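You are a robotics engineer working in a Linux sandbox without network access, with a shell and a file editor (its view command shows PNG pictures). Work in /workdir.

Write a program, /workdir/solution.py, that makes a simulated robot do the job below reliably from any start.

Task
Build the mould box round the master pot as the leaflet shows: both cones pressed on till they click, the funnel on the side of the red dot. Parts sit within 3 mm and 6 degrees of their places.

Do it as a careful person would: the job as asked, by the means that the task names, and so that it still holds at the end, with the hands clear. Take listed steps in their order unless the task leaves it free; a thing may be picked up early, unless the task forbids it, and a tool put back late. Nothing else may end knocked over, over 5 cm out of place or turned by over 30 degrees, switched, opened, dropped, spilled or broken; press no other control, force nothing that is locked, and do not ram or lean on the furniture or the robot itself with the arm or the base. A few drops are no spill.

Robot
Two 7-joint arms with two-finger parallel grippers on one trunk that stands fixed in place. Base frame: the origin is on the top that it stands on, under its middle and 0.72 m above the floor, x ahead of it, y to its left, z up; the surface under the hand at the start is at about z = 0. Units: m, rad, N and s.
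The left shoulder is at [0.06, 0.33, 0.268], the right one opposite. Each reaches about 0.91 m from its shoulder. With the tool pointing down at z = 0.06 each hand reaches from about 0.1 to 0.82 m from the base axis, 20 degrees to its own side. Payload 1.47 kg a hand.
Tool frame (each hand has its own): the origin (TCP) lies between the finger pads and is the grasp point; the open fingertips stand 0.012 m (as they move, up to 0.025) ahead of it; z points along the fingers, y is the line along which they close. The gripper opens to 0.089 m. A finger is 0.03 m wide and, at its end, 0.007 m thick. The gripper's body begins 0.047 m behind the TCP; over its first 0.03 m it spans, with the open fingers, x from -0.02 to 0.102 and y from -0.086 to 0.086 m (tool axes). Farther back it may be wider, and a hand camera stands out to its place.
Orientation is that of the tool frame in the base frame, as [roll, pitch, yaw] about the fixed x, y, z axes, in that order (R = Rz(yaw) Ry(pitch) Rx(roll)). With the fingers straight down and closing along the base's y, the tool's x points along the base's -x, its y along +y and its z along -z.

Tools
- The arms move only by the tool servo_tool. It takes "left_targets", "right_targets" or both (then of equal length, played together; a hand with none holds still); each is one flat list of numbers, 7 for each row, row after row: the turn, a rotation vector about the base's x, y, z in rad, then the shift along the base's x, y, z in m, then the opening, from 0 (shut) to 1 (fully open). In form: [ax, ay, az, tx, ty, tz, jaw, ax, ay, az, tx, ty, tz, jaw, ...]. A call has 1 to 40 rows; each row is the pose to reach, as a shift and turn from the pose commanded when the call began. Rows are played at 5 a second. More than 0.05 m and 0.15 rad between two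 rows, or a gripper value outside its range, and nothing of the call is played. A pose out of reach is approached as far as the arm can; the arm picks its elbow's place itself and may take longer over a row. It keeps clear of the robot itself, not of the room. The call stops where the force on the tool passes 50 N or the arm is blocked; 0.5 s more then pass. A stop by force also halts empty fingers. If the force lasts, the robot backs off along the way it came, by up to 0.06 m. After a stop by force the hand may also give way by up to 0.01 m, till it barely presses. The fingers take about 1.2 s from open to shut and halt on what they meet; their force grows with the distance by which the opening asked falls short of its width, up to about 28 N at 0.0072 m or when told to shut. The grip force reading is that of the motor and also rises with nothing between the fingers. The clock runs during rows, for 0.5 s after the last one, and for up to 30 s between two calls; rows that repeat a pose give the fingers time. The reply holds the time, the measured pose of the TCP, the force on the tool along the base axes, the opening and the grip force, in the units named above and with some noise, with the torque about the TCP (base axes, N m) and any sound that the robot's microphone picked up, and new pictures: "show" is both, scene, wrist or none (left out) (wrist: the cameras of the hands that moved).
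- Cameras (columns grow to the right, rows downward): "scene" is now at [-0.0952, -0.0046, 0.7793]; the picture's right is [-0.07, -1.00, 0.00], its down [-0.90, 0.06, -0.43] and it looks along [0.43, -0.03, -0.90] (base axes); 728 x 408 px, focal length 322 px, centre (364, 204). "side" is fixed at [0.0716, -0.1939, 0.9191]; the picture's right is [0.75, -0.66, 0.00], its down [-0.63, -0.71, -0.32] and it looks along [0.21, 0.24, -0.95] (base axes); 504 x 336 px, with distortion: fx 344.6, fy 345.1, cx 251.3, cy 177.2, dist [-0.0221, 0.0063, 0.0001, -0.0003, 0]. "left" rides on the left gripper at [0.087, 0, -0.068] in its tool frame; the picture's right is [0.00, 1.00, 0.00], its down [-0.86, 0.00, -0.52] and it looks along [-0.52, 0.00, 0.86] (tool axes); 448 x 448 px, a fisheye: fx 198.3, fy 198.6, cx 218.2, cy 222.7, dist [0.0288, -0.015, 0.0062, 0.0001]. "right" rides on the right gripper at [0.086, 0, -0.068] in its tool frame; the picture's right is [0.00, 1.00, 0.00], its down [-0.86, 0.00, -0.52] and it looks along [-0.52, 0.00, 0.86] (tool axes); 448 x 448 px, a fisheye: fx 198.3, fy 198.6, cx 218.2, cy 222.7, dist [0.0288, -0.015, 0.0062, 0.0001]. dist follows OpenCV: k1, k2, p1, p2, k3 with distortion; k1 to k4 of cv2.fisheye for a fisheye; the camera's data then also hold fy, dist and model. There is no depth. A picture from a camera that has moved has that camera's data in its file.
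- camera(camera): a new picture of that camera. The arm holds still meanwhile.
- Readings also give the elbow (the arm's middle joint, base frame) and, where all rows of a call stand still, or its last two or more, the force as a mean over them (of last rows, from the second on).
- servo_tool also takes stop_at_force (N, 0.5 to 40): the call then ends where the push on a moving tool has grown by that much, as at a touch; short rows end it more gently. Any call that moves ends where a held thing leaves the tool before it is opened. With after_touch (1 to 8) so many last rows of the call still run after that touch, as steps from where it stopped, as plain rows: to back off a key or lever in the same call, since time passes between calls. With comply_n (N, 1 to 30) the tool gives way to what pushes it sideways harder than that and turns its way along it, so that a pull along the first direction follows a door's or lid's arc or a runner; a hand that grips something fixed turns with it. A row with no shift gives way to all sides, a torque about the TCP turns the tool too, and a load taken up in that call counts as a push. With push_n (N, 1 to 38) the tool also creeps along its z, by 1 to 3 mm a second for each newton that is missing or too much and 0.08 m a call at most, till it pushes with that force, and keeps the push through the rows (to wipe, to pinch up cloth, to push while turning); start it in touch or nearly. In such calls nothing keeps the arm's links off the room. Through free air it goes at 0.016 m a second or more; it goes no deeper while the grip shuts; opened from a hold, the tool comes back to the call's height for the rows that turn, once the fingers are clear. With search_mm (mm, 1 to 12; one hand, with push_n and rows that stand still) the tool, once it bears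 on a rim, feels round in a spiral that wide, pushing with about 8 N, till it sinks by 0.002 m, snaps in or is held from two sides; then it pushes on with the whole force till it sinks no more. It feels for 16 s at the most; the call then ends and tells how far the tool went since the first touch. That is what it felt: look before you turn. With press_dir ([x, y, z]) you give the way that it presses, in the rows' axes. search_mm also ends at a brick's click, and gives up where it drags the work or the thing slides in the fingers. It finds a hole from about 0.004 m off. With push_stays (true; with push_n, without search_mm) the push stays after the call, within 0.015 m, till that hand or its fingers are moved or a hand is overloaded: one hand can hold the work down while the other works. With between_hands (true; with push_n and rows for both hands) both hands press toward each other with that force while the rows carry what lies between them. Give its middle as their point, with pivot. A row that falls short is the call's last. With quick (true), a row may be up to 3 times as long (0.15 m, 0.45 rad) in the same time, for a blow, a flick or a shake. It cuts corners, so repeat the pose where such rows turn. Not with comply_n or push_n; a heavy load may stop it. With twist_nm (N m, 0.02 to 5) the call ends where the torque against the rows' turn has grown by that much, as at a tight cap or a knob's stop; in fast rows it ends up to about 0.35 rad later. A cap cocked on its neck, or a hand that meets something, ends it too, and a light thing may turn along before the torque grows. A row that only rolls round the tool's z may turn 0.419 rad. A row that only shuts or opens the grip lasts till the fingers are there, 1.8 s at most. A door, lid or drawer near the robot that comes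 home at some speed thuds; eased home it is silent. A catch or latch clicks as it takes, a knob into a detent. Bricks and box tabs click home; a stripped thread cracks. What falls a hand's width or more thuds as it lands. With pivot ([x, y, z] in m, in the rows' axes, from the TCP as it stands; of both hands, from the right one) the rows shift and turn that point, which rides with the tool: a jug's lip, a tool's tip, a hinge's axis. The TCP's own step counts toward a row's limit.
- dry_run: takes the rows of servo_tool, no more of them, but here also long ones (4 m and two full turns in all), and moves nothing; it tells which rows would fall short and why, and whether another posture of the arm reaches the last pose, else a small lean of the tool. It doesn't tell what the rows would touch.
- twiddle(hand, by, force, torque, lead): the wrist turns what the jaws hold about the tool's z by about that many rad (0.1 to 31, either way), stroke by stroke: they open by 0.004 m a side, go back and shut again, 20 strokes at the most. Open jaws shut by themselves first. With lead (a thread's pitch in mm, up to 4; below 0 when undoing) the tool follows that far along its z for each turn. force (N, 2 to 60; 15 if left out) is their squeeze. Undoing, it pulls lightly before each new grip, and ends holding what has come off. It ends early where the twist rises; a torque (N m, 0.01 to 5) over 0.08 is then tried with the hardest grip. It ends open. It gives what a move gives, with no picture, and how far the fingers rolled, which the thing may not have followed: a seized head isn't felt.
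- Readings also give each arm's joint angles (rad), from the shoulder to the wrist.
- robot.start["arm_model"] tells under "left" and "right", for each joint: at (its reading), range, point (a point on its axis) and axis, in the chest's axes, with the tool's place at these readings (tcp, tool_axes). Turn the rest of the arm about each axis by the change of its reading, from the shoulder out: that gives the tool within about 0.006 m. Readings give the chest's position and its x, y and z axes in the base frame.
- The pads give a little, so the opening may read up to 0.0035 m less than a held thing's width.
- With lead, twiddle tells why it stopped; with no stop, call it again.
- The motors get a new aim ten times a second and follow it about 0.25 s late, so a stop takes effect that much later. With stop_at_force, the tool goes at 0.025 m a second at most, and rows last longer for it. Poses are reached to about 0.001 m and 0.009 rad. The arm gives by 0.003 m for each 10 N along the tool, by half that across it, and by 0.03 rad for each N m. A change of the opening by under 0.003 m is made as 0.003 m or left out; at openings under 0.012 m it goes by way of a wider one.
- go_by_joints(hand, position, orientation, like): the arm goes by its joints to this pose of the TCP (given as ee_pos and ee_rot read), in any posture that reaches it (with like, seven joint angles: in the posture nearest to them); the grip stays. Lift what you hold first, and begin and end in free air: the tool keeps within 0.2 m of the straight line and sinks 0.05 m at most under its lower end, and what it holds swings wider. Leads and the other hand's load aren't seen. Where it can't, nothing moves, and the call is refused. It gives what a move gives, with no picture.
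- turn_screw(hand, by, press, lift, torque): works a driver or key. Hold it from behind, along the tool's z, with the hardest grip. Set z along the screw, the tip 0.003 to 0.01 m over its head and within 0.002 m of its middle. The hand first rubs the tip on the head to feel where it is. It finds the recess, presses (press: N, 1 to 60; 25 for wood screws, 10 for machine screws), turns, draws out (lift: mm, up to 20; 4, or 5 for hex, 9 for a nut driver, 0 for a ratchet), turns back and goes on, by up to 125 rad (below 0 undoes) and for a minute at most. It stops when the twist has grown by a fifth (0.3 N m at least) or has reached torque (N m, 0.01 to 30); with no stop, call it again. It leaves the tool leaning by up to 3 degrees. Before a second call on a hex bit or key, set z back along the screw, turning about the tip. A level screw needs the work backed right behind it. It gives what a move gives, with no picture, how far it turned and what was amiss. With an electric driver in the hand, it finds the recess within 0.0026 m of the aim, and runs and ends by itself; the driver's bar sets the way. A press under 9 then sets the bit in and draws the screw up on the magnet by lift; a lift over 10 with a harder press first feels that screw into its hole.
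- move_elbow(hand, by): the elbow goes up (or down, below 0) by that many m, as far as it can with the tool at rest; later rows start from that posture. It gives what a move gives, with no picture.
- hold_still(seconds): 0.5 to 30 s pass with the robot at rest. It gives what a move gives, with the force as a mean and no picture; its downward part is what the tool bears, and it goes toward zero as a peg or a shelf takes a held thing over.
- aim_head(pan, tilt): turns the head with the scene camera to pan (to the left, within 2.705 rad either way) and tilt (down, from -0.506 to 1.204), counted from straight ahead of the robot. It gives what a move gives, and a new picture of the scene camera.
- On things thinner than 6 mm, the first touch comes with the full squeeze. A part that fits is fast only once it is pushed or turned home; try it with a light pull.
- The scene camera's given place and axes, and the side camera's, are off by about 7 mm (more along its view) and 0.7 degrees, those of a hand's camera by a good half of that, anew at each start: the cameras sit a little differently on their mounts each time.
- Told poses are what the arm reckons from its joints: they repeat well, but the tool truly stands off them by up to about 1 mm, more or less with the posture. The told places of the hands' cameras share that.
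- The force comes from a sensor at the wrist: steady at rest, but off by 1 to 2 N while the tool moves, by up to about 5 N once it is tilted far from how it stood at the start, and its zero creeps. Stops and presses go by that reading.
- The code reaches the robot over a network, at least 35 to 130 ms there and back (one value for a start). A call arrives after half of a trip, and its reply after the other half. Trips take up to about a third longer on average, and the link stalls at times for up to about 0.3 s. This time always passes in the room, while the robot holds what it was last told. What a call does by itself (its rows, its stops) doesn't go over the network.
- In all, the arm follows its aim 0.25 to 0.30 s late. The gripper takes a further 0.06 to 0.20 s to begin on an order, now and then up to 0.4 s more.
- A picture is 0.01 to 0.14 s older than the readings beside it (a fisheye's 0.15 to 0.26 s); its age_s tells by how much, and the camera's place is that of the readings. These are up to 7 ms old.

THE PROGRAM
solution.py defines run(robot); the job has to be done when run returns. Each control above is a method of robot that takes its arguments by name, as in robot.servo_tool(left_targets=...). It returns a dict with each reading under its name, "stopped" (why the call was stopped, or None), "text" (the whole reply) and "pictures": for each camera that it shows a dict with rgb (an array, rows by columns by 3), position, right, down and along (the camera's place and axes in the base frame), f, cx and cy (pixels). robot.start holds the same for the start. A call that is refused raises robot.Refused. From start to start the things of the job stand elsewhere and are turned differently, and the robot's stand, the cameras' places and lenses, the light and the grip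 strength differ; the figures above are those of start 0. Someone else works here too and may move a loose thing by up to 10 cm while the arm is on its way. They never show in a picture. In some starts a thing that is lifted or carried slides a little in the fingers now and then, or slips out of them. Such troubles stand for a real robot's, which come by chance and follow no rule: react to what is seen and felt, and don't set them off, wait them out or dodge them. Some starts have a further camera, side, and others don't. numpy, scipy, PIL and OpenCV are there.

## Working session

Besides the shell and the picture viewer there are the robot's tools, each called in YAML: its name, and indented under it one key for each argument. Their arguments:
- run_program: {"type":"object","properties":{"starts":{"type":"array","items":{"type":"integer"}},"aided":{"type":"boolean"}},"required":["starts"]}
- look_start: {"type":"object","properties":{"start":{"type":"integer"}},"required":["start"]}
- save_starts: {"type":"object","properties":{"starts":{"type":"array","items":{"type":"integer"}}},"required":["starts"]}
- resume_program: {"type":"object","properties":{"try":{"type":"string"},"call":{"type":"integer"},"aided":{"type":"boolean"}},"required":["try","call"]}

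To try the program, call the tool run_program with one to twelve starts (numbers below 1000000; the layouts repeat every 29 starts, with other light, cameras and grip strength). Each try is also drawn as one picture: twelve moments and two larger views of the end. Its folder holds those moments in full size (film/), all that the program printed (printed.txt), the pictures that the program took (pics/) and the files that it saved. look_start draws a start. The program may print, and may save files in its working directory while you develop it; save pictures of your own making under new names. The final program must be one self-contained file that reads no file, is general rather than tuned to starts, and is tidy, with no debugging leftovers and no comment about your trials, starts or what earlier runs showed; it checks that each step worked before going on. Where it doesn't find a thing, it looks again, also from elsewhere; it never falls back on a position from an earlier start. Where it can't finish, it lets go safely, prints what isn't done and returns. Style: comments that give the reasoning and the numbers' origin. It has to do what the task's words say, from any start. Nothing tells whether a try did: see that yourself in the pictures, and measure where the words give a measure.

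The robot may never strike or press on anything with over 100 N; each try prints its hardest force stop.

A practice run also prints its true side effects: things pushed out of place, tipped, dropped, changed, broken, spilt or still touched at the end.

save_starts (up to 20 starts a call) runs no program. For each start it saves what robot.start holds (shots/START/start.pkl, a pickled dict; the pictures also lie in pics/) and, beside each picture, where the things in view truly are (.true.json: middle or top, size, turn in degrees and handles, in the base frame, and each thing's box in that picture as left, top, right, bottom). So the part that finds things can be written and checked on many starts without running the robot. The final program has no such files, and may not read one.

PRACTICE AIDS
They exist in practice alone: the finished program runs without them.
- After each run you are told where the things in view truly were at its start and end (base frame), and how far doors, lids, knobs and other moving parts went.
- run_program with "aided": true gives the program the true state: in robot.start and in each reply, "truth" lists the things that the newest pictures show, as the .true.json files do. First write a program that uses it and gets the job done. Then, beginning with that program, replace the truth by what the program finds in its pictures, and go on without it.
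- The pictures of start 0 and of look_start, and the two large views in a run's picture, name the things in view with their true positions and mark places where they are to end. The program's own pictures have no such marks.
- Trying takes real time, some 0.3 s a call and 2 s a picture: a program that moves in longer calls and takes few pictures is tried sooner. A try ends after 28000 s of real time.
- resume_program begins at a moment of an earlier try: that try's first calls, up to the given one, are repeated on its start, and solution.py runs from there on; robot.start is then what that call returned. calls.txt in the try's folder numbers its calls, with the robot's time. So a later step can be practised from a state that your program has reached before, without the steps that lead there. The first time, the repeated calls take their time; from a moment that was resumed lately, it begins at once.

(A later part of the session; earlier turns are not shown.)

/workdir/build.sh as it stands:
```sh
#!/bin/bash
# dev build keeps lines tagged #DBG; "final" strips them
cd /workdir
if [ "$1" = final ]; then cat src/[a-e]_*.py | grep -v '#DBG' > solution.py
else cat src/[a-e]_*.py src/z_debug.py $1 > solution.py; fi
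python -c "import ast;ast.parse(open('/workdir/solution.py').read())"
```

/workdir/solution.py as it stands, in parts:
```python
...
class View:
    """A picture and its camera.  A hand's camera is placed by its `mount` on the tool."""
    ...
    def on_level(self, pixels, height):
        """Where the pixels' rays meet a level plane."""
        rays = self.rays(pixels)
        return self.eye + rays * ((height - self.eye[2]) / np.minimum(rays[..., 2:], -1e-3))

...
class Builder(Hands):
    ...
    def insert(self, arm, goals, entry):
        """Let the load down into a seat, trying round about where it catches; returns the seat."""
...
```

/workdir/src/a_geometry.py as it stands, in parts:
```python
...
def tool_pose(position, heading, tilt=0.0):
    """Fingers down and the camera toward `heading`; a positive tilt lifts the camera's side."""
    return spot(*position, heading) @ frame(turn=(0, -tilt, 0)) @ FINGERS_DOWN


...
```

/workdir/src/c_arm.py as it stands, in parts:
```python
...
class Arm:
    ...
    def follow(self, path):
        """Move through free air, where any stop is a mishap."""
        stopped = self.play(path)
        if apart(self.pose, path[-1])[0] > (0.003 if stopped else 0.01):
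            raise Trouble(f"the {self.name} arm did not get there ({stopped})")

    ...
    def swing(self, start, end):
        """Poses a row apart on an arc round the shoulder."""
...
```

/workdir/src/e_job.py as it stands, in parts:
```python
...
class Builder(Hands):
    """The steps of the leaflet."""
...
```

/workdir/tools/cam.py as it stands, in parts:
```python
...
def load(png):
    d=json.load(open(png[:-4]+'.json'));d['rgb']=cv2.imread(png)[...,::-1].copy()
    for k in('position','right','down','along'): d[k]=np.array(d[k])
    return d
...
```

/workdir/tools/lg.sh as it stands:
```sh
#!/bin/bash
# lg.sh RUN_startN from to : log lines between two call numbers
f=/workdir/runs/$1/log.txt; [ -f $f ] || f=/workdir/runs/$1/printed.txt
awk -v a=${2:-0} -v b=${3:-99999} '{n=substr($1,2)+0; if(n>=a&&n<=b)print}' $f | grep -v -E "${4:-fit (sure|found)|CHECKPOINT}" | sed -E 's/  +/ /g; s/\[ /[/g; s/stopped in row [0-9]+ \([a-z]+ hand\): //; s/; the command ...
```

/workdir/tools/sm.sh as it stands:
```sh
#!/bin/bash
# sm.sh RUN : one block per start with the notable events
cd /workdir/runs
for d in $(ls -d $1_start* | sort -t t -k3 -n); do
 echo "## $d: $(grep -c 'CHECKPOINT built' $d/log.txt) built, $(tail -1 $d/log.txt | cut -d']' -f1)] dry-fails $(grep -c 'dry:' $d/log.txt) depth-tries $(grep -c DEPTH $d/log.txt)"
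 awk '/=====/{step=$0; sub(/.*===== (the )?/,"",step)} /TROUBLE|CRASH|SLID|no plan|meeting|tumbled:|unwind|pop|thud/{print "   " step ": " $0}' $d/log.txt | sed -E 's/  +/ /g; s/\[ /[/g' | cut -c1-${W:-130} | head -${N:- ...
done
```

run_program:
  starts: [2,4,21,23,18,14]
  aided: true

```text
start 2: the program ran to its end; ended at 655 s after 480 calls; force stops 0; side effects: none; picture: runs/025_start2/film.png
truly, at the start (base frame, m): master pot middle [0.425, -0.204, 0.024], turned -12.0 degrees; long wall middle [0.207, 0.265, 0.046], turned -90.0 degrees; short wall middle [0.317, 0.265, 0.046], turned -90.0 degrees; long wall middle [0.262, 0.265, 0.046], turned -90.0 degrees; short wall middle [0.372, 0.265, 0.046], turned -90.0 degrees; pouring bridge middle [0.142, -0.195, 0.012], turned -127.0 degrees; weight pin middle [0.396, -0.111, 0.01], turned 91.0 degrees; small funnel middle [0.183, 0.017, 0.021], turned -52.0 degrees; register cone middle [0.217, -0.074, 0.007], turned -37.0 degrees; register cone middle [0.147, 0.123, 0.007], turned -149.0 degrees; mould box leaflet middle [0.574, 0.092, 0.128], turned -87.0 degrees
truly, at the end (base frame, m): master pot middle [0.425, -0.204, 0.024], turned -12.0 degrees; long wall middle [0.207, 0.265, 0.046], turned -90.0 degrees; short wall middle [0.317, 0.265, 0.046], turned -90.0 degrees; long wall middle [0.262, 0.265, 0.046], turned -90.0 degrees; short wall middle [0.372, 0.265, 0.046], turned -90.0 degrees; pouring bridge middle [0.142, -0.195, 0.012], turned -127.0 degrees; weight pin middle [0.396, -0.111, 0.01], turned 91.0 degrees; small funnel middle [0.183, 0.017, 0.021], turned -52.0 degrees; register cone middle [0.314, 0.014, 0.026], turned -71.0 degrees; register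 cone middle [0.164, -0.215, 0.007], turned -156.0 degrees; spiral plate middle [0.246, -0.848, 0.013], turned -100.0 degrees
Stopped at the second cone: no way to take it was found.
Not in place: the second cone, the pot, the first long wall, the second long wall, the first short wall, the second short wall, the bridge, the weight pin, the funnel.
finished, real 1353s

start 4: the program ran to its end; ended at 1243 s after 1073 calls; force stops 1, the hardest at 50 N; side effects: none; picture: runs/025_start4/film.png
truly, at the start (base frame, m): master pot middle [0.45, -0.01, 0.024], turned 166.0 degrees; long wall middle [0.257, 0.265, 0.046], turned -90.0 degrees; short wall middle [0.367, 0.265, 0.046], turned -90.0 degrees; long wall middle [0.312, 0.265, 0.046], turned -90.0 degrees; short wall middle [0.422, 0.265, 0.046], turned -90.0 degrees; pouring bridge middle [0.357, -0.143, 0.012], turned 16.0 degrees; weight pin middle [0.115, -0.237, 0.01], turned -119.0 degrees; small funnel middle [0.087, -0.061, 0.021], turned 163.0 degrees; register cone middle [0.453, -0.134, 0.007], turned -30.0 degrees; register cone middle [0.493, -0.194, 0.007], turned 11.0 degrees; mould box leaflet middle [0.604, 0.153, 0.128], turned -91.0 degrees
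truly, at the end (base frame, m): master pot middle [0.337, 0.05, 0.04], turned 179.0 degrees; long wall middle [0.293, 0.05, 0.046], turned 90.0 degrees; short wall middle [0.337, -0.003, 0.046], turned -180.0 degrees; long wall middle [0.381, 0.05, 0.046], turned -90.0 degrees; short wall middle [0.337, 0.103, 0.046], turned 0.0 degrees; pouring bridge middle [0.368, -0.073, 0.017], turned 7.0 degrees; weight pin middle [0.115, -0.237, 0.01], turned -119.0 degrees; small funnel middle [0.087, -0.061, 0.021], turned 163.0 degrees; register cone middle [0.364, 0.014, 0.026], turned 147.0 degrees; register cone middle [0.31, 0.086, 0.026], turned -52.0 degrees
Stopped at the bridge: it could not be made out.
Not in place: the bridge, the weight pin, the funnel.
finished, real 2025s

start 21: the program ran to its end; ended at 829 s after 590 calls; force stops 0; side effects: none; picture: runs/025_start21/film.png
truly, at the start (base frame, m): master pot middle [0.428, 0.037, 0.024], turned -35.0 degrees; long wall middle [0.207, 0.215, 0.046], turned -90.0 degrees; short wall middle [0.317, 0.215, 0.046], turned -90.0 degrees; long wall middle [0.262, 0.215, 0.046], turned -90.0 degrees; short wall middle [0.372, 0.215, 0.046], turned -90.0 degrees; pouring bridge middle [0.168, -0.322, 0.012], turned -90.0 degrees; weight pin middle [0.115, 0.032, 0.01], turned -46.0 degrees; small funnel middle [0.177, -0.167, 0.021], turned 4.0 degrees; register cone middle [0.153, 0.18, 0.007], turned 146.0 degrees; register cone middle [0.446, -0.047, 0.007], turned 152.0 degrees; mould box leaflet middle [0.58, 0.009, 0.128], turned -90.0 degrees
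truly, at the end (base frame, m): master pot middle [0.288, 0.0, 0.04], turned -21.0 degrees; long wall middle [0.243, 0.0, 0.046], turned -90.0 degrees; short wall middle [0.287, -0.053, 0.046], turned -180.0 degrees; long wall middle [0.331, 0.0, 0.046], turned -90.0 degrees; short wall middle [0.287, 0.053, 0.046], turned -180.0 degrees; pouring bridge middle [0.288, -0.001, 0.084], turned -90.0 degrees; weight pin middle [0.287, 0.0, 0.094], turned -36.0 degrees; small funnel middle [0.287, -0.038, 0.104], turned 51.0 degrees; register cone middle [0.26, 0.036, 0.026], turned -44.0 degrees; register cone middle [0.314, -0.036, 0.026], turned -59.0 degrees; spiral plate middle [0.246, -0.898, 0.013], turned -100.0 degrees
Not in place: the pot.
finished, real 1335s

start 23: the program ran to its end; ended at 12 s after 8 calls; force stops 2, the hardest at 50 N; side effects: none; picture: runs/025_start23/film.png
truly, at the start (base frame, m): master pot middle [0.011, 0.108, 0.024], turned -166.0 degrees; long wall middle [0.157, 0.315, 0.046], turned -90.0 degrees; short wall middle [0.267, 0.315, 0.046], turned -90.0 degrees; long wall middle [0.212, 0.315, 0.046], turned -90.0 degrees; short wall middle [0.322, 0.315, 0.046], turned -90.0 degrees; pouring bridge middle [0.403, -0.134, 0.012], turned 50.0 degrees; weight pin middle [0.234, -0.046, 0.01], turned -55.0 degrees; small funnel middle [0.343, -0.244, 0.021], turned 148.0 degrees; register cone middle [0.332, -0.03, 0.007], turned 59.0 degrees; register cone middle [0.083, 0.224, 0.007], turned -74.0 degrees; mould box leaflet middle [0.477, 0.177, 0.128], turned -91.0 degrees
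truly, at the end (base frame, m): master pot middle [0.011, 0.108, 0.024], turned -166.0 degrees; long wall middle [0.157, 0.315, 0.046], turned -90.0 degrees; short wall middle [0.267, 0.315, 0.046], turned -90.0 degrees; long wall middle [0.212, 0.315, 0.046], turned -90.0 degrees; short wall middle [0.322, 0.315, 0.046], turned -90.0 degrees; pouring bridge middle [0.403, -0.134, 0.012], turned 50.0 degrees; weight pin middle [0.234, -0.046, 0.01], turned -55.0 degrees; small funnel middle [0.343, -0.244, 0.021], turned 148.0 degrees; register cone middle [0.332, -0.03, 0.007], turned 59.0 degrees; register cone middle [0.083, 0.224, 0.007], turned -74.0 degrees; votive lid middle [0.24, 0.92, 0.015], turned -70.0 degrees; votive candle middle [0.24, 1.02, 0.027], turned 90.0 degrees
Stopped at the right arm did not get there (stopped in row 15 (right hand): the force on the tool passed its limit at 50 N (the readings are from after the stop); the commanded pose is now the measured one).
Not in place: the first cone, the second cone, the pot, the first long wall, the second long wall, the first short wall, the second short wall, the bridge, the weight pin, the funnel.
finished, real 15s

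start 18: the program ran to its end; ended at 20 s after 10 calls; force stops 2, the hardest at 50 N; side effects: none; picture: runs/025_start18/film.png
truly, at the start (base frame, m): master pot middle [0.177, -0.315, 0.024], turned -86.0 degrees; long wall middle [0.157, 0.265, 0.046], turned -90.0 degrees; short wall middle [0.267, 0.265, 0.046], turned -90.0 degrees; long wall middle [0.212, 0.265, 0.046], turned -90.0 degrees; short wall middle [0.322, 0.265, 0.046], turned -90.0 degrees; pouring bridge middle [0.315, -0.211, 0.012], turned -122.0 degrees; weight pin middle [0.344, 0.06, 0.01], turned 57.0 degrees; small funnel middle [0.072, 0.081, 0.021], turned -9.0 degrees; register cone middle [0.094, 0.213, 0.007], turned 165.0 degrees; register cone middle [0.094, 0.013, 0.007], turned -163.0 degrees; mould box leaflet middle [0.531, 0.079, 0.128], turned -88.0 degrees
truly, at the end (base frame, m): master pot middle [0.177, -0.315, 0.024], turned -86.0 degrees; long wall middle [0.157, 0.265, 0.046], turned -90.0 degrees; short wall middle [0.267, 0.265, 0.046], turned -90.0 degrees; long wall middle [0.212, 0.265, 0.046], turned -90.0 degrees; short wall middle [0.322, 0.265, 0.046], turned -90.0 degrees; pouring bridge middle [0.315, -0.211, 0.012], turned -122.0 degrees; weight pin middle [0.344, 0.06, 0.01], turned 57.0 degrees; small funnel middle [0.072, 0.081, 0.021], turned -9.0 degrees; register cone middle [0.094, 0.213, 0.007], turned 165.0 degrees; register cone middle [0.094, 0.013, 0.007], turned -163.0 degrees; votive candle middle [0.24, 0.97, 0.027], turned 90.0 degrees; votive lid middle [0.24, 0.87, 0.015], turned -70.0 degrees
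Stopped at the right arm did not get there (stopped in row 13 (right hand): the force on the tool passed its limit at 50 N (the readings are from after the stop); the commanded pose is now the measured one).
Not in place: the first cone, the second cone, the pot, the first long wall, the second long wall, the first short wall, the second short wall, the bridge, the weight pin, the funnel.
finished, real 26s

start 14: the program ran to its end; ended at 802 s after 505 calls; force stops 0; side effects: none; picture: runs/025_start14/film.png
truly, at the start (base frame, m): master pot middle [0.125, 0.012, 0.024], turned 33.0 degrees; long wall middle [0.257, 0.115, 0.046], turned -90.0 degrees; short wall middle [0.367, 0.115, 0.046], turned -90.0 degrees; long wall middle [0.312, 0.115, 0.046], turned -90.0 degrees; short wall middle [0.422, 0.115, 0.046], turned -90.0 degrees; pouring bridge middle [0.06, -0.196, 0.012], turned -149.0 degrees; weight pin middle [0.291, -0.277, 0.01], turned -19.0 degrees; small funnel middle [0.441, -0.119, 0.021], turned 154.0 degrees; register cone middle [0.342, -0.286, 0.007], turned 132.0 degrees; register cone middle [0.336, -0.401, 0.007], turned 58.0 degrees; mould box leaflet middle [0.613, -0.122, 0.128], turned -92.0 degrees
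truly, at the end (base frame, m): master pot middle [0.337, -0.1, 0.04], turned -12.0 degrees; long wall middle [0.293, -0.1, 0.046], turned -90.0 degrees; short wall middle [0.337, -0.153, 0.046], turned 180.0 degrees; long wall middle [0.381, -0.1, 0.046], turned -90.0 degrees; short wall middle [0.337, -0.047, 0.046], turned -180.0 degrees; pouring bridge middle [0.336, -0.1, 0.084], turned -90.0 degrees; weight pin middle [0.336, -0.1, 0.094], turned 6.0 degrees; small funnel middle [0.337, -0.136, 0.104], turned -179.0 degrees; register cone middle [0.364, -0.136, 0.026], turned -62.0 degrees; register cone middle [0.31, -0.064, 0.026], turned -79.0 degrees
Not in place: the pot.
finished, real 1125s
```

```bash
cd /workdir && cat runs/025_start23/log.txt | cut -c1-300; cat runs/025_start23/calls.txt | cut -c1-200; ls runs/025_start23 runs/025_start23/film; tools/sm.sh 025
```

```text
[6 10s]    reply: stopped in row 15 (right hand): the force on the tool passed its limit at 50 N (the readings are from after the stop); the commanded pose is now the measured one {'stops so far': '1, the hardest at 50 N'}
[8 12s]    reply: stopped in row 5 (right hand): the force on the tool passed its limit at 50 N (the readings are from after the stop); the commanded pose is now the measured one {'stops so far': '2, the hardest at 50 N'}
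1 1.0 s servo_tool
2 1.2 s dry_run
3 5.9 s servo_tool
4 6.8 s servo_tool
5 6.9 s dry_run
6 10.5 s servo_tool
7 10.6 s dry_run
8 12.1 s servo_tool
runs/025_start23:
calls.txt
film
film.png
log.txt
pics
printed.txt
solution.py

runs/025_start23/film:
00_0s.png
01_0s.png
02_6s.png
03_6s.png
04_6s.png
05_6s.png
06_12s.png
07_12s.png
08_12s.png
09_12s.png
10_12s.png
11_12s.png
## 025_start2: 1 built, [480 653s] dry-fails 201 depth-tries 1
 : [4 11s] unwind left [-0.981 0.574 -1.168 1.267 0.525 1.616 -0.3 ]
 : [9 25s] unwind right [-0.967 0.6 -1.213 1.264 0.562 1.632 -0.325]
 second cone: [156 296s] TROUBLE it slipped
 second cone: [176 321s] tumbled: [0.31 0.26 0.42 0.52 0.56 0.37] [229 145 26] h114 t-85
 second cone: [176 321s] fit tumbled: x [-0.3 0.2 1.4 -0.2 -0. -0.6] swell -0.0 merit 0.65 n 147
 second cone: [191 347s] reply: stopped in row 22 (right hand): the held thing left the tool; the commanded pose is now the measur
 second cone: [191 347s] TROUBLE it slipped
 second cone: [273 415s] unwind right [0.576 -0.969 -1.419 1.206 -1.035 1.895 0.527]
## 025_start4: 7 built, [1073 1243s] dry-fails 330 depth-tries 16
 : [4 12s] unwind left [-0.988 0.581 -1.168 1.255 0.531 1.625 -0.305]
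 : [9 25s] unwind right [-0.958 0.616 -1.243 1.26 0.585 1.644 -0.335]
 first cone: [82 198s] unwind right [-2.534 1.079 1.864 1.196 -1.182 1.993 0.571]
 second long wall: [251 415s] TROUBLE it slipped
 second long wall: [270 436s] tumbled: [0.53 0.77 0.53 0.77] [275 164 27] x[-0.03 -1. -0.05] z[-0.97 0.04 -0.23]
 second long wall: [270 436s] fit tumbled: x [-0.6 0. 5.9 27.6 -394. 52.7] swell -0.4 merit 0.77 n 541
 second long wall: [270 436s] no plan: refused 0
 second long wall: [285 464s] meeting [330 0 240] x[1. 0. 0.] z[0. 0.71 -0.71] [366 34 263] x[1. -0.05 0.04] z[-0.01 -0.71 -0.71]
## 025_start14: 10 built, [502 790s] dry-fails 1 depth-tries 12
 : [8 23s] unwind right [0.728 -0.48 -2.189 1.278 -0.382 1.569 0.23 ]
 second cone: [103 185s] no plan: refused 0
 funnel: [417 658s] TROUBLE the fingers touched something on the way to it
 funnel: [436 684s] tumbled: [0.75 0.25 0.21 0. ] [475.8 -58.6 5.5] yaw-125.1 lean65.7
 funnel: [436 684s] fit tumbled: x [0.3 0.1 -0.4 10.3 -6.7 0.8] swell -0.2 merit 0.85 n 329
 funnel: [436 684s] no plan: refused 0
## 025_start18: 0 built, [10 20s] dry-fails 0 depth-tries 0
 : [4 11s] unwind left [0.782 -0.459 -2.272 1.265 -0.344 1.567 0.204]
## 025_start21: 10 built, [587 818s] dry-fails 21 depth-tries 19
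 first long wall: [219 312s] TROUBLE it is not seen in its place
 first long wall: [238 330s] tumbled: [0.69 0.76 0.7 0.76 0. 0. 0. 0. ] [331.2 0.1 4. ] yaw89.9 lean3.2
 first long wall: [238 330s] fit tumbled: x [2.6 -0. -0.1 3. 56. -2.7] swell -0.2 merit 0.85 n 178
 bridge: [383 499s] unwind right [0.604 -0.613 -1.906 1.26 -0.576 1.641 0.33 ]
 bridge: [408 536s] no plan: refused 10
 weight pin: [479 649s] no plan: refused 0
## 025_start23: 0 built, [8 12s] dry-fails 0 depth-tries 0
```

View /workdir/runs/025_start23/film.png

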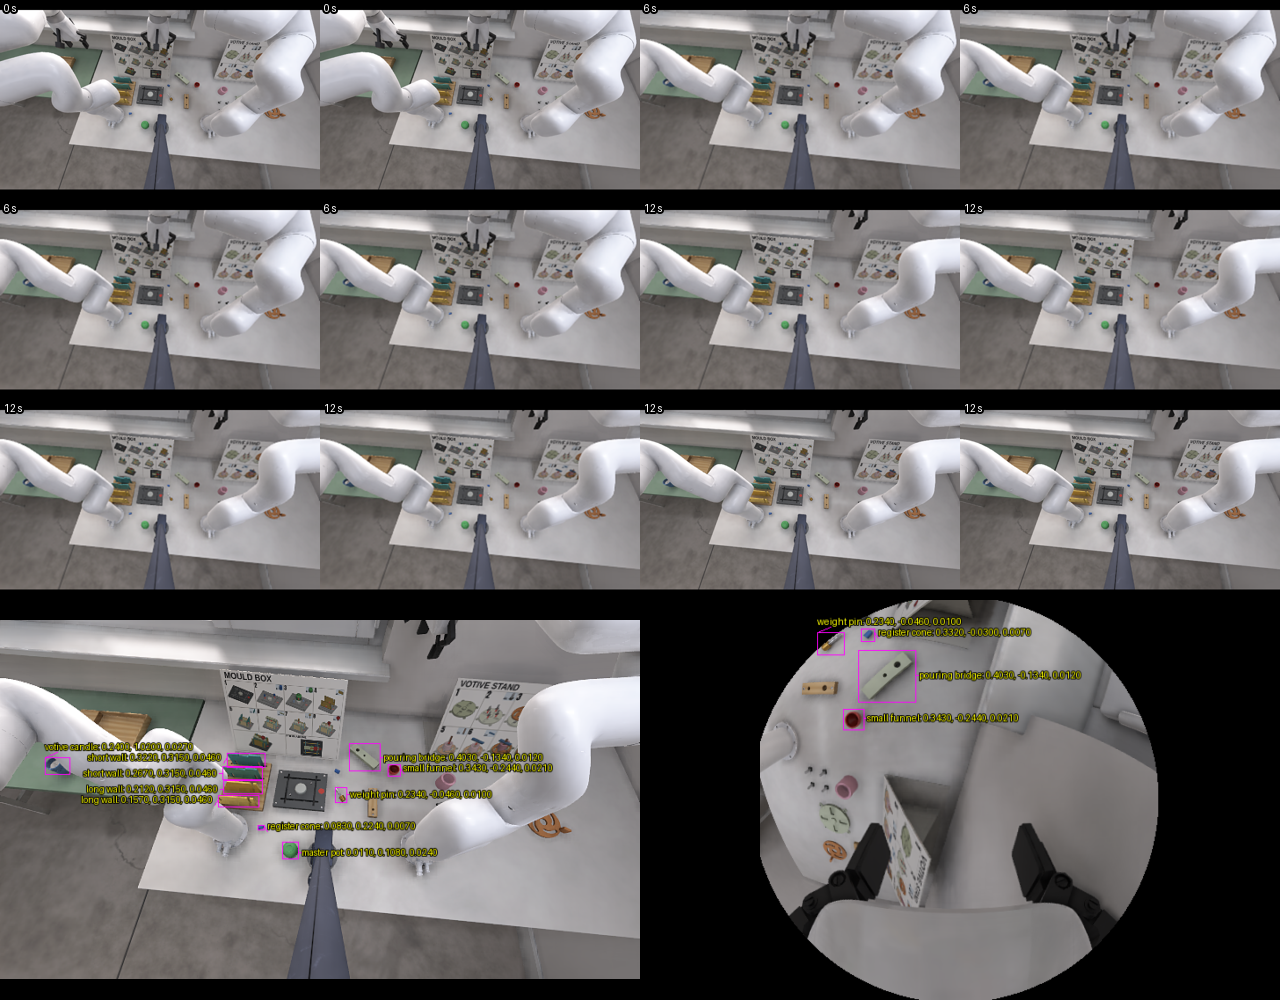

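```bash
cd /workdir && ls runs | tail -14; ls runs/02[2-4]*/pics | head -40; python - <<'EOF'
import pickle,numpy as np
L=pickle.load(open('tools/layouts.pkl','rb'))
for n in range(29):
    t=L[n]; walls=[q['centre'] for q in t if q['name'].endswith(' wall')]
    lf=[q for q in t if 'leaflet' in q['name'] and 'mould' in q['name']][0]
    print(n, round(np.mean([w[0] for w in walls])-0.0025,3), round(walls[0][1]-0.215,3), np.round(lf['centre'][:2],3), end=' | ')
EOF
```

```text
020_start4
021_start0
021_start4
022_start0
022_start4
023_start0
023_start4
024_start0
025_start14
025_start18
025_start2
025_start21
025_start23
025_start4
runs/022_start0/pics:
000_left.json
000_left.png
000_right.json
000_right.png
000_scene.json
000_scene.png
000_side.json
000_side.png

runs/022_start4/pics:
000_left.json
000_left.png
000_right.json
000_right.png
000_scene.json
000_scene.png
000_side.json
000_side.png

runs/023_start0/pics:
000_left.json
000_left.png
000_right.json
000_right.png
000_scene.json
000_scene.png
000_side.json
000_side.png

runs/023_start4/pics:
000_left.json
000_left.png
000_right.json
000_right.png
000_scene.json
000_scene.png
000_side.json
000_side.png

0 0.337 0.0 [ 0.635 -0.001] | 1 0.337 0.2 [0.581 0.218] | 2 0.287 0.05 [0.574 0.092] | 3 0.337 0.1 [0.612 0.038] | 4 0.337 0.05 [0.604 0.153] | 5 0.337 -0.05 [0.622 0.045] | 6 0.337 0.1 [0.63  0.182] | 7 0.287 0.1 [0.581 0.091] | 8 0.287 0.1 [0.581 0.072] | 9 0.337 0.0 [0.631 0.018] | 10 0.287 0.15 [0.561 0.111] | 11 0.337 0.1 [0.607 0.06 ] | 12 0.337 0.05 [0.626 0.061] | 13 0.337 -0.05 [ 0.606 -0.038] | 14 0.337 -0.1 [ 0.613 -0.122] | 15 0.287 0.1 [0.531 0.156] | 16 0.287 0.05 [0.548 0.141] | 17 0.337 0.15 [0.566 0.137] | 18 0.237 0.05 [0.531 0.079] | 19 0.287 0.1 [0.568 0.13 ] | 20 0.237 0.05 [0.521 0.079] | 21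 0.287 0.0 [0.58  0.009] | 22 0.337 0.0 [0.597 0.105] | 23 0.237 0.1 [0.477 0.177] | 24 0.337 0.0 [ 0.608 -0.007] | 25 0.337 0.05 [0.625 0.068] | 26 0.337 0.0 [0.614 0.033] | 27 0.287 0.1 [0.533 0.179] | 28 0.337 0.1 [0.615 0.155] | 
```

```bash
cd /workdir && cat > exp/room.py <<'EOF'
@guarded
def run(robot):
    b = Builder(robot)
    for arm in b.arms:
        arm.follow(arm.swing(arm.pose, tool_pose((0.12, 0.62 * arm.side, 0.34), 1.0 * arm.side)))
    pics = []
    for pan, tilt in ((0, 0.6), (-0.8, 0.6), (-1.6, 0.6), (0.8, 0.6), (1.6, 0.6), (0, 0.1)):
        pics.append(robot.aim_head(pan=pan, tilt=tilt)["pictures"]["scene"])
    for arm in b.arms:
        pics.append(robot.camera(camera=arm.name)["pictures"][arm.name])
    pickle.dump(pics, open("room.pkl", "wb"))
EOF
./build.sh exp/room.py
```

```text
(no output)
```

run_program:
  starts: [1,20]
  aided: true

```text
start 1: the program ran to its end; ended at 24 s after 11 calls; force stops 0; side effects: none; picture: runs/026_start1/film.png
truly, at the start (base frame, m): master pot middle [0.324, 0.026, 0.024], turned 37.0 degrees; long wall middle [0.257, 0.415, 0.046], turned -90.0 degrees; short wall middle [0.367, 0.415, 0.046], turned -90.0 degrees; long wall middle [0.312, 0.415, 0.046], turned -90.0 degrees; short wall middle [0.422, 0.415, 0.046], turned -90.0 degrees; pouring bridge middle [0.177, -0.106, 0.012], turned -22.0 degrees; weight pin middle [0.163, 0.212, 0.01], turned -3.0 degrees; small funnel middle [0.081, 0.088, 0.021], turned 92.0 degrees; register cone middle [0.214, 0.202, 0.007], turned -71.0 degrees; register cone middle [0.212, 0.115, 0.007], turned 92.0 degrees; mould box leaflet middle [0.581, 0.218, 0.128], turned -95.0 degrees; votive mould middle [0.417, -0.34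, 0.025], turned 90.0 degrees; sliding pin middle [0.327, -0.315, 0.016], turned -83.0 degrees
truly, at the end (base frame, m): master pot middle [0.324, 0.026, 0.024], turned 37.0 degrees; long wall middle [0.257, 0.415, 0.046], turned -90.0 degrees; short wall middle [0.367, 0.415, 0.046], turned -90.0 degrees; long wall middle [0.312, 0.415, 0.046], turned -90.0 degrees; short wall middle [0.422, 0.415, 0.046], turned -90.0 degrees; pouring bridge middle [0.177, -0.106, 0.012], turned -22.0 degrees; weight pin middle [0.163, 0.212, 0.01], turned -3.0 degrees; small funnel middle [0.081, 0.088, 0.021], turned 92.0 degrees; register cone middle [0.214, 0.202, 0.007], turned -71.0 degrees; register cone middle [0.212, 0.115, 0.007], turned 92.0 degrees; spiral plate middle [0.296, -0.698, 0.013], turned -100.0 degrees; short wooden wick middle [0.422, -0.625, 0.043], turned -90.0 degrees; sliding pin middle [0.267, -0.37, 0.016], turned -95.0 degrees
finished, real 34s

start 20: the program ran to its end; ended at 27 s after 12 calls; force stops 0; side effects: none; picture: runs/026_start20/film.png
truly, at the start (base frame, m): master pot middle [0.095, 0.035, 0.024], turned -18.0 degrees; long wall middle [0.157, 0.265, 0.046], turned -90.0 degrees; short wall middle [0.267, 0.265, 0.046], turned -90.0 degrees; long wall middle [0.212, 0.265, 0.046], turned -90.0 degrees; short wall middle [0.322, 0.265, 0.046], turned -90.0 degrees; pouring bridge middle [0.375, -0.217, 0.012], turned -175.0 degrees; weight pin middle [0.272, -0.097, 0.01], turned 44.0 degrees; small funnel middle [0.117, -0.115, 0.021], turned 82.0 degrees; register cone middle [0.389, 0.028, 0.007], turned -55.0 degrees; register cone middle [0.103, -0.029, 0.007], turned -94.0 degrees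; mould box leaflet middle [0.521, 0.079, 0.128], turned -90.0 degrees
truly, at the end (base frame, m): master pot middle [0.095, 0.035, 0.024], turned -18.0 degrees; long wall middle [0.157, 0.265, 0.046], turned -90.0 degrees; short wall middle [0.267, 0.265, 0.046], turned -90.0 degrees; long wall middle [0.212, 0.265, 0.046], turned -90.0 degrees; short wall middle [0.322, 0.265, 0.046], turned -90.0 degrees; pouring bridge middle [0.375, -0.217, 0.012], turned -175.0 degrees; weight pin middle [0.272, -0.097, 0.01], turned 44.0 degrees; small funnel middle [0.117, -0.115, 0.021], turned 82.0 degrees; register cone middle [0.389, 0.028, 0.007], turned -55.0 degrees; register cone middle [0.103, -0.029, 0.007], turned -94.0 degrees; sliding pin middle [0.167, -0.52, 0.016], turned -95.0 degrees; sliding pin middle [0.227, -0.52, 0.016], turned -87.0 degrees; sliding pin middle [0.167, -0.465, 0.016], turned -91.0 degrees; sliding pin middle [0.227, -0.465, 0.016], turned -83.0 degrees; votive mould middle [0.317, -0.49, 0.025], turned 90.0 degrees; short wooden wick middle [0.322, -0.775, 0.043], turned -90.0 degrees
finished, real 34s
```

```bash
cd /workdir && python - <<'EOF'
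import pickle,sys,numpy as np,cv2
sys.path.insert(0,'/workdir')
from solution import *
P=pickle.load(open('runs/026_start1/room.pkl','rb'))
ims=[p['rgb'][...,::-1] for p in P[:6]]
cv2.imwrite('view/m.png',np.vstack([np.hstack([ims[0],ims[1]]),np.hstack([ims[2],ims[3]])]))
for p in P[:6]: print(np.round(p['position'],3))
EOF
```

```text
[-0.065  0.     0.822]
[-0.094 -0.068  0.822]
[-0.163 -0.095  0.822]
[-0.094  0.068  0.822]
[-0.163  0.095  0.822]
[-0.06   0.     0.872]
```

View /workdir/view/m.png

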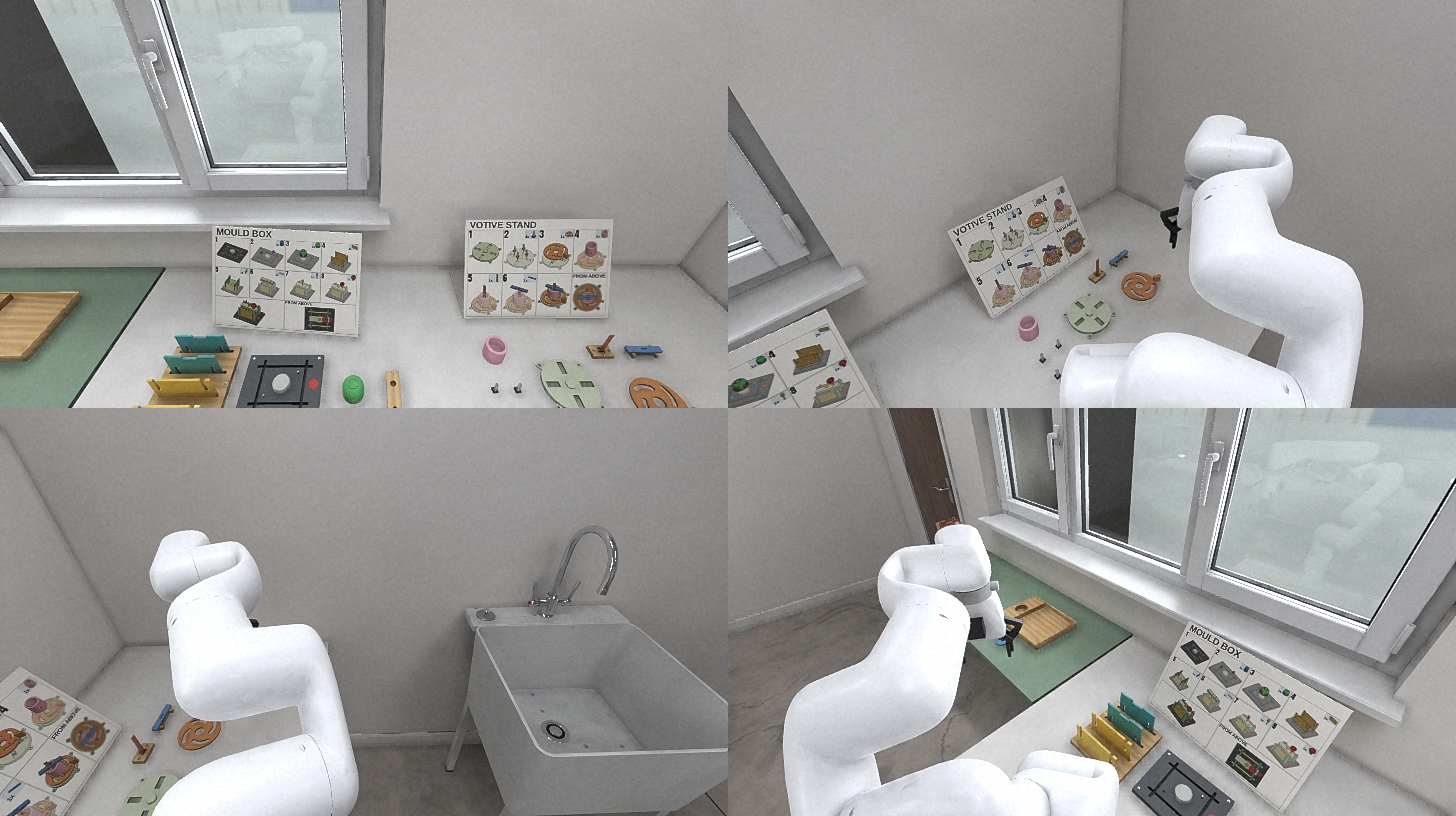

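```bash
cd /workdir && python - <<'EOF'
import pickle,sys,numpy as np,cv2
sys.path.insert(0,'/workdir')
from solution import *
P=pickle.load(open('runs/026_start1/room.pkl','rb'))
v=[View(p) for p in P[:6]]
pl=np.array([0.337,0.2,0])
def on(k,px,z=0): return np.round(v[k].on_level(np.array(px,float),z)-pl,3)
print('plate', on(0,(283,382),0.026))
print('back edge',on(0,(165,268)),on(0,(420,265)),on(0,(680,264)),on(1,(1117-728,190)),'right',on(0,(727,310)),on(2,(123,645-408)),on(2,(328,640-408)))
print('votive leaflet base',on(0,(465,318)),on(0,(608,318)))
for z in (0.12,0.14,0.16,0.18,0.2): print('sill front top', z, on(0,(200,221),z), 'sill at wall', on(0,(382,209),z), 'end',on(0,(388,221),z))
EOF
```

```text
plate [ 0.002 -0.005  0.026]
back edge [0.406 0.493 0.   ] [ 0.42  -0.397  0.   ] [ 0.425 -1.315  0.   ] [ 0.404 -1.3    0.   ] right [ 0.231 -1.301  0.   ] [ 0.413 -1.296  0.   ] [-0.386 -1.304  0.   ]
votive leaflet base [ 0.202 -0.499 -0.   ] [ 0.202 -0.923  0.   ]
sill front top 0.12 [0.518 0.383 0.12 ] sill at wall [ 0.592 -0.267  0.12 ] end [ 0.518 -0.285  0.12 ]
sill front top 0.14 [0.491 0.367 0.14 ] sill at wall [ 0.563 -0.265  0.14 ] end [ 0.492 -0.283  0.14 ]
sill front top 0.16 [0.465 0.35  0.16 ] sill at wall [ 0.535 -0.263  0.16 ] end [ 0.465 -0.28   0.16 ]
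sill front top 0.18 [0.439 0.334 0.18 ] sill at wall [ 0.507 -0.261  0.18 ] end [ 0.439 -0.278  0.18 ]
sill front top 0.2 [0.413 0.317 0.2  ] sill at wall [ 0.478 -0.26   0.2  ] end [ 0.413 -0.275  0.2  ]
```

```bash
cd /workdir && python - <<'EOF'
import pickle,glob,numpy as np
P=[]
for f in glob.glob('shots/*/start.pkl'):
    s=pickle.load(open(f,'rb')); P.append([*s['left_ee_pos'],*s['right_ee_pos'],s['left_ee_rot'][2],s['right_ee_rot'][2]])
P=np.array(P); print(len(P),P.min(0),P.max(0))
EOF
W=190 tools/lg.sh 025_start4 240 520 "fit (sure|found|plate)|CHECKPOINT|dry:|picks" | head -90
```

```text
40 [ 0.3295  0.0819  0.2436  0.3405 -0.33    0.2162 -3.142  -3.142 ] [0.4892 0.5183 0.3535 0.6653 0.077  0.3538 3.142  3.142 ]
[240 402s] reply: None {'stops so far': '1, the hardest at 50 N'}
[242 403s] reply: None {'stops so far': '1, the hardest at 50 N'}
[243 406s] reply: None {'stops so far': '1, the hardest at 50 N'}
[244 407s] reply: None {'stops so far': '1, the hardest at 50 N'}
[245 408s] reply: None {'stops so far': '1, the hardest at 50 N'}
[246 409s] reply: None {'stops so far': '1, the hardest at 50 N'}
[247 409s] reply: None {'stops so far': '1, the hardest at 50 N'}
[248 411s] reply: None {'stops so far': '1, the hardest at 50 N'}
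[248 411s] gripped 6.0 of 6; off [-0.3 -0.2 0.4] F [0.3 0. -0.2]
[249 412s] reply: None {'stops so far': '1, the hardest at 50 N'}
[251 415s] reply: the held thing left the tool{'stops so far': '1, the hardest at 50 N'}
[251 415s] TROUBLE it slipped
[252 417s] reply: None {'stops so far': '1, the hardest at 50 N'}
[253 418s] reply: None {'stops so far': '1, the hardest at 50 N'}
[254 418s] map HOLDER[311 -219] l0 y180 g1 | LONG_WALL[247 156] l0 y88 g0 | FUNNEL[84 -65] l0 y-140 g0 | PIN[226 107] l90 y-165 g1 e[111 344 0] ; all: BFHLP
[256 420s] reply: None {'stops so far': '1, the hardest at 50 N'}
[257 421s] reply: None {'stops so far': '1, the hardest at 50 N'}
[258 421s] map LONG_WALL[240 175] l0 y87 g0 | FUNNEL[85 -65] l0 y55 g0 ; all: BFHLP
[260 425s] reply: None {'stops so far': '1, the hardest at 50 N'}
[261 426s] reply: None {'stops so far': '1, the hardest at 50 N'}
[264 430s] reply: None {'stops so far': '1, the hardest at 50 N'}
[265 431s] reply: None {'stops so far': '1, the hardest at 50 N'}
[268 435s] reply: None {'stops so far': '1, the hardest at 50 N'}
[269 436s] reply: None {'stops so far': '1, the hardest at 50 N'}
[270 436s] tumbled: [0.53 0.77 0.53 0.77] [275 164 27] x[-0.03 -1. -0.05] z[-0.97 0.04 -0.23]
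[270 436s] fit tumbled: x [-0.6 0. 5.9 27.6 -394. 52.7] swell -0.4 merit 0.77 n 541
[270 436s] map LONG_WALL[234 165] l103 y178 g2 e[0 0 0] ; all: BFHLP
[270 436s] no plan: refused 0
[271 436s] plan right cost 4.2 pick [231 145 26] h88 t-0 open 89 place None refused 0
[272 446s] reply: None {'stops so far': '1, the hardest at 50 N'}
[273 447s] reply: None {'stops so far': '1, the hardest at 50 N'}
[275 448s] reply: None {'stops so far': '1, the hardest at 50 N'}
[276 452s] reply: None {'stops so far': '1, the hardest at 50 N'}
[277 452s] reply: None {'stops so far': '1, the hardest at 50 N'}
[278 453s] reply: None {'stops so far': '1, the hardest at 50 N'}
[279 454s] reply: None {'stops so far': '1, the hardest at 50 N'}
[280 455s] reply: None {'stops so far': '1, the hardest at 50 N'}
[281 457s] reply: None {'stops so far': '1, the hardest at 50 N'}
[281 457s] gripped 84.0 of 84; off [-0.4 -0.8 -0. ] F [0. -0.1 0. ]
[282 458s] reply: None {'stops so far': '1, the hardest at 50 N'}
[284 464s] reply: None {'stops so far': '1, the hardest at 50 N'}
[285 464s] meeting [330 0 240] x[1. 0. 0.] z[0. 0.71 -0.71] [366 34 263] x[1. -0.05 0.04] z[-0.01 -0.71 -0.71]
[286 473s] reply: None {'stops so far': '1, the hardest at 50 N'}
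[287 474s] reply: None {'stops so far': '1, the hardest at 50 N'}
[289 474s] reply: None {'stops so far': '1, the hardest at 50 N'}
[290 474s] fit handed: x [0.2 0.1 -0.2 7.9 10.6 1.2] swell 0.0 merit 0.60 n 241
[291 476s] reply: None {'stops so far': '1, the hardest at 50 N'}
[292 478s] reply: None {'stops so far': '1, the hardest at 50 N'}
[293 479s] reply: None {'stops so far': '1, the hardest at 50 N'}
[294 480s] reply: None {'stops so far': '1, the hardest at 50 N'}
[295 481s] reply: None {'stops so far': '1, the hardest at 50 N'}
[296 482s] reply: None {'stops so far': '1, the hardest at 50 N'}
[297 484s] reply: None {'stops so far': '1, the hardest at 50 N'}
[297 484s] gripped 6.0 of 6; off [0.1 -0.1 -0.1] F [0.4 0.4 0.4]
[298 485s] reply: None {'stops so far': '1, the hardest at 50 N'}
[299 487s] reply: None {'stops so far': '1, the hardest at 50 N'}
[300 488s] reply: None {'stops so far': '1, the hardest at 50 N'}
[302 496s] reply: None {'stops so far': '1, the hardest at 50 N'}
[304 501s] reply: None {'stops so far': '1, the hardest at 50 N'}
[305 502s] reply: None {'stops so far': '1, the hardest at 50 N'}
[306 502s] fit held: x [-0.5 -0.2 0.5 -3.2 0.4 -2.3 0. ] swell 0.2 merit 0.64 n 110
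[307 503s] reply: None {'stops so far': '1, the hardest at 50 N'}
[308 504s] reply: None {'stops so far': '1, the hardest at 50 N'}
[309 504s] fit held: x [-0.3 -0.3 -0.4 -0.2 -3.8 -1.8 -0. ] swell 0.2 merit 0.69 n 111
[310 505s] reply: None {'stops so far': '1, the hardest at 50 N'}
[311 506s] reply: None {'stops so far': '1, the hardest at 50 N'}
[312 507s] reply: None {'stops so far': '1, the hardest at 50 N'}
[313 509s] reply: touch{'stops so far': '1, the hardest at 50 N'}
[313 509s] DEPTH LONG_WALL 3 N [0.4 0.2 1.7]
[314 510s] reply: None {'stops so far': '1, the hardest at 50 N'}
[315 512s] reply: None {'stops so far': '1, the hardest at 50 N'}
[316 513s] reply: None {'stops so far': '1, the hardest at 50 N'}
[317 513s] reply: None {'stops so far': '1, the hardest at 50 N'}
[318 513s] fit seated: x [-0. 0.9 0.4 -2.7 1.2 4.8] swell 0.2 merit 0.72 n 150
[318 513s] ===== the first short wall
[320 513s] plan left cost 1.8 pick [366 265 82] h-90 t0 open 22 place [337 -3 82] h0 t0 refused 0
[321 518s] reply: None {'stops so far': '1, the hardest at 50 N'}
[322 519s] reply: None {'stops so far': '1, the hardest at 50 N'}
[324 520s] reply: None {'stops so far': '1, the hardest at 50 N'}
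[325 523s] reply: None {'stops so far': '1, the hardest at 50 N'}
[326 524s] reply: None {'stops so far': '1, the hardest at 50 N'}
[327 524s] reply: None {'stops so far': '1, the hardest at 50 N'}
[328 525s] reply: None {'stops so far': '1, the hardest at 50 N'}
[329 526s] reply: None {'stops so far': '1, the hardest at 50 N'}
[330 528s] reply: None {'stops so far': '1, the hardest at 50 N'}
[330 528s] gripped 6.0 of 6; off [-0.9 0.5 0.3] F [-0.1 0.4 0.4]
[331 529s] reply: None {'stops so far': '1, the hardest at 50 N'}
[333 536s] reply: None {'stops so far': '1, the hardest at 50 N'}
[334 536s] reply: None {'stops so far': '1, the hardest at 50 N'}
[335 536s] fit held: x [0. -0.2 -1.1 3.3 -10.7 -10.1 -0. ] swell -0.1 merit 0.78 n 99
```

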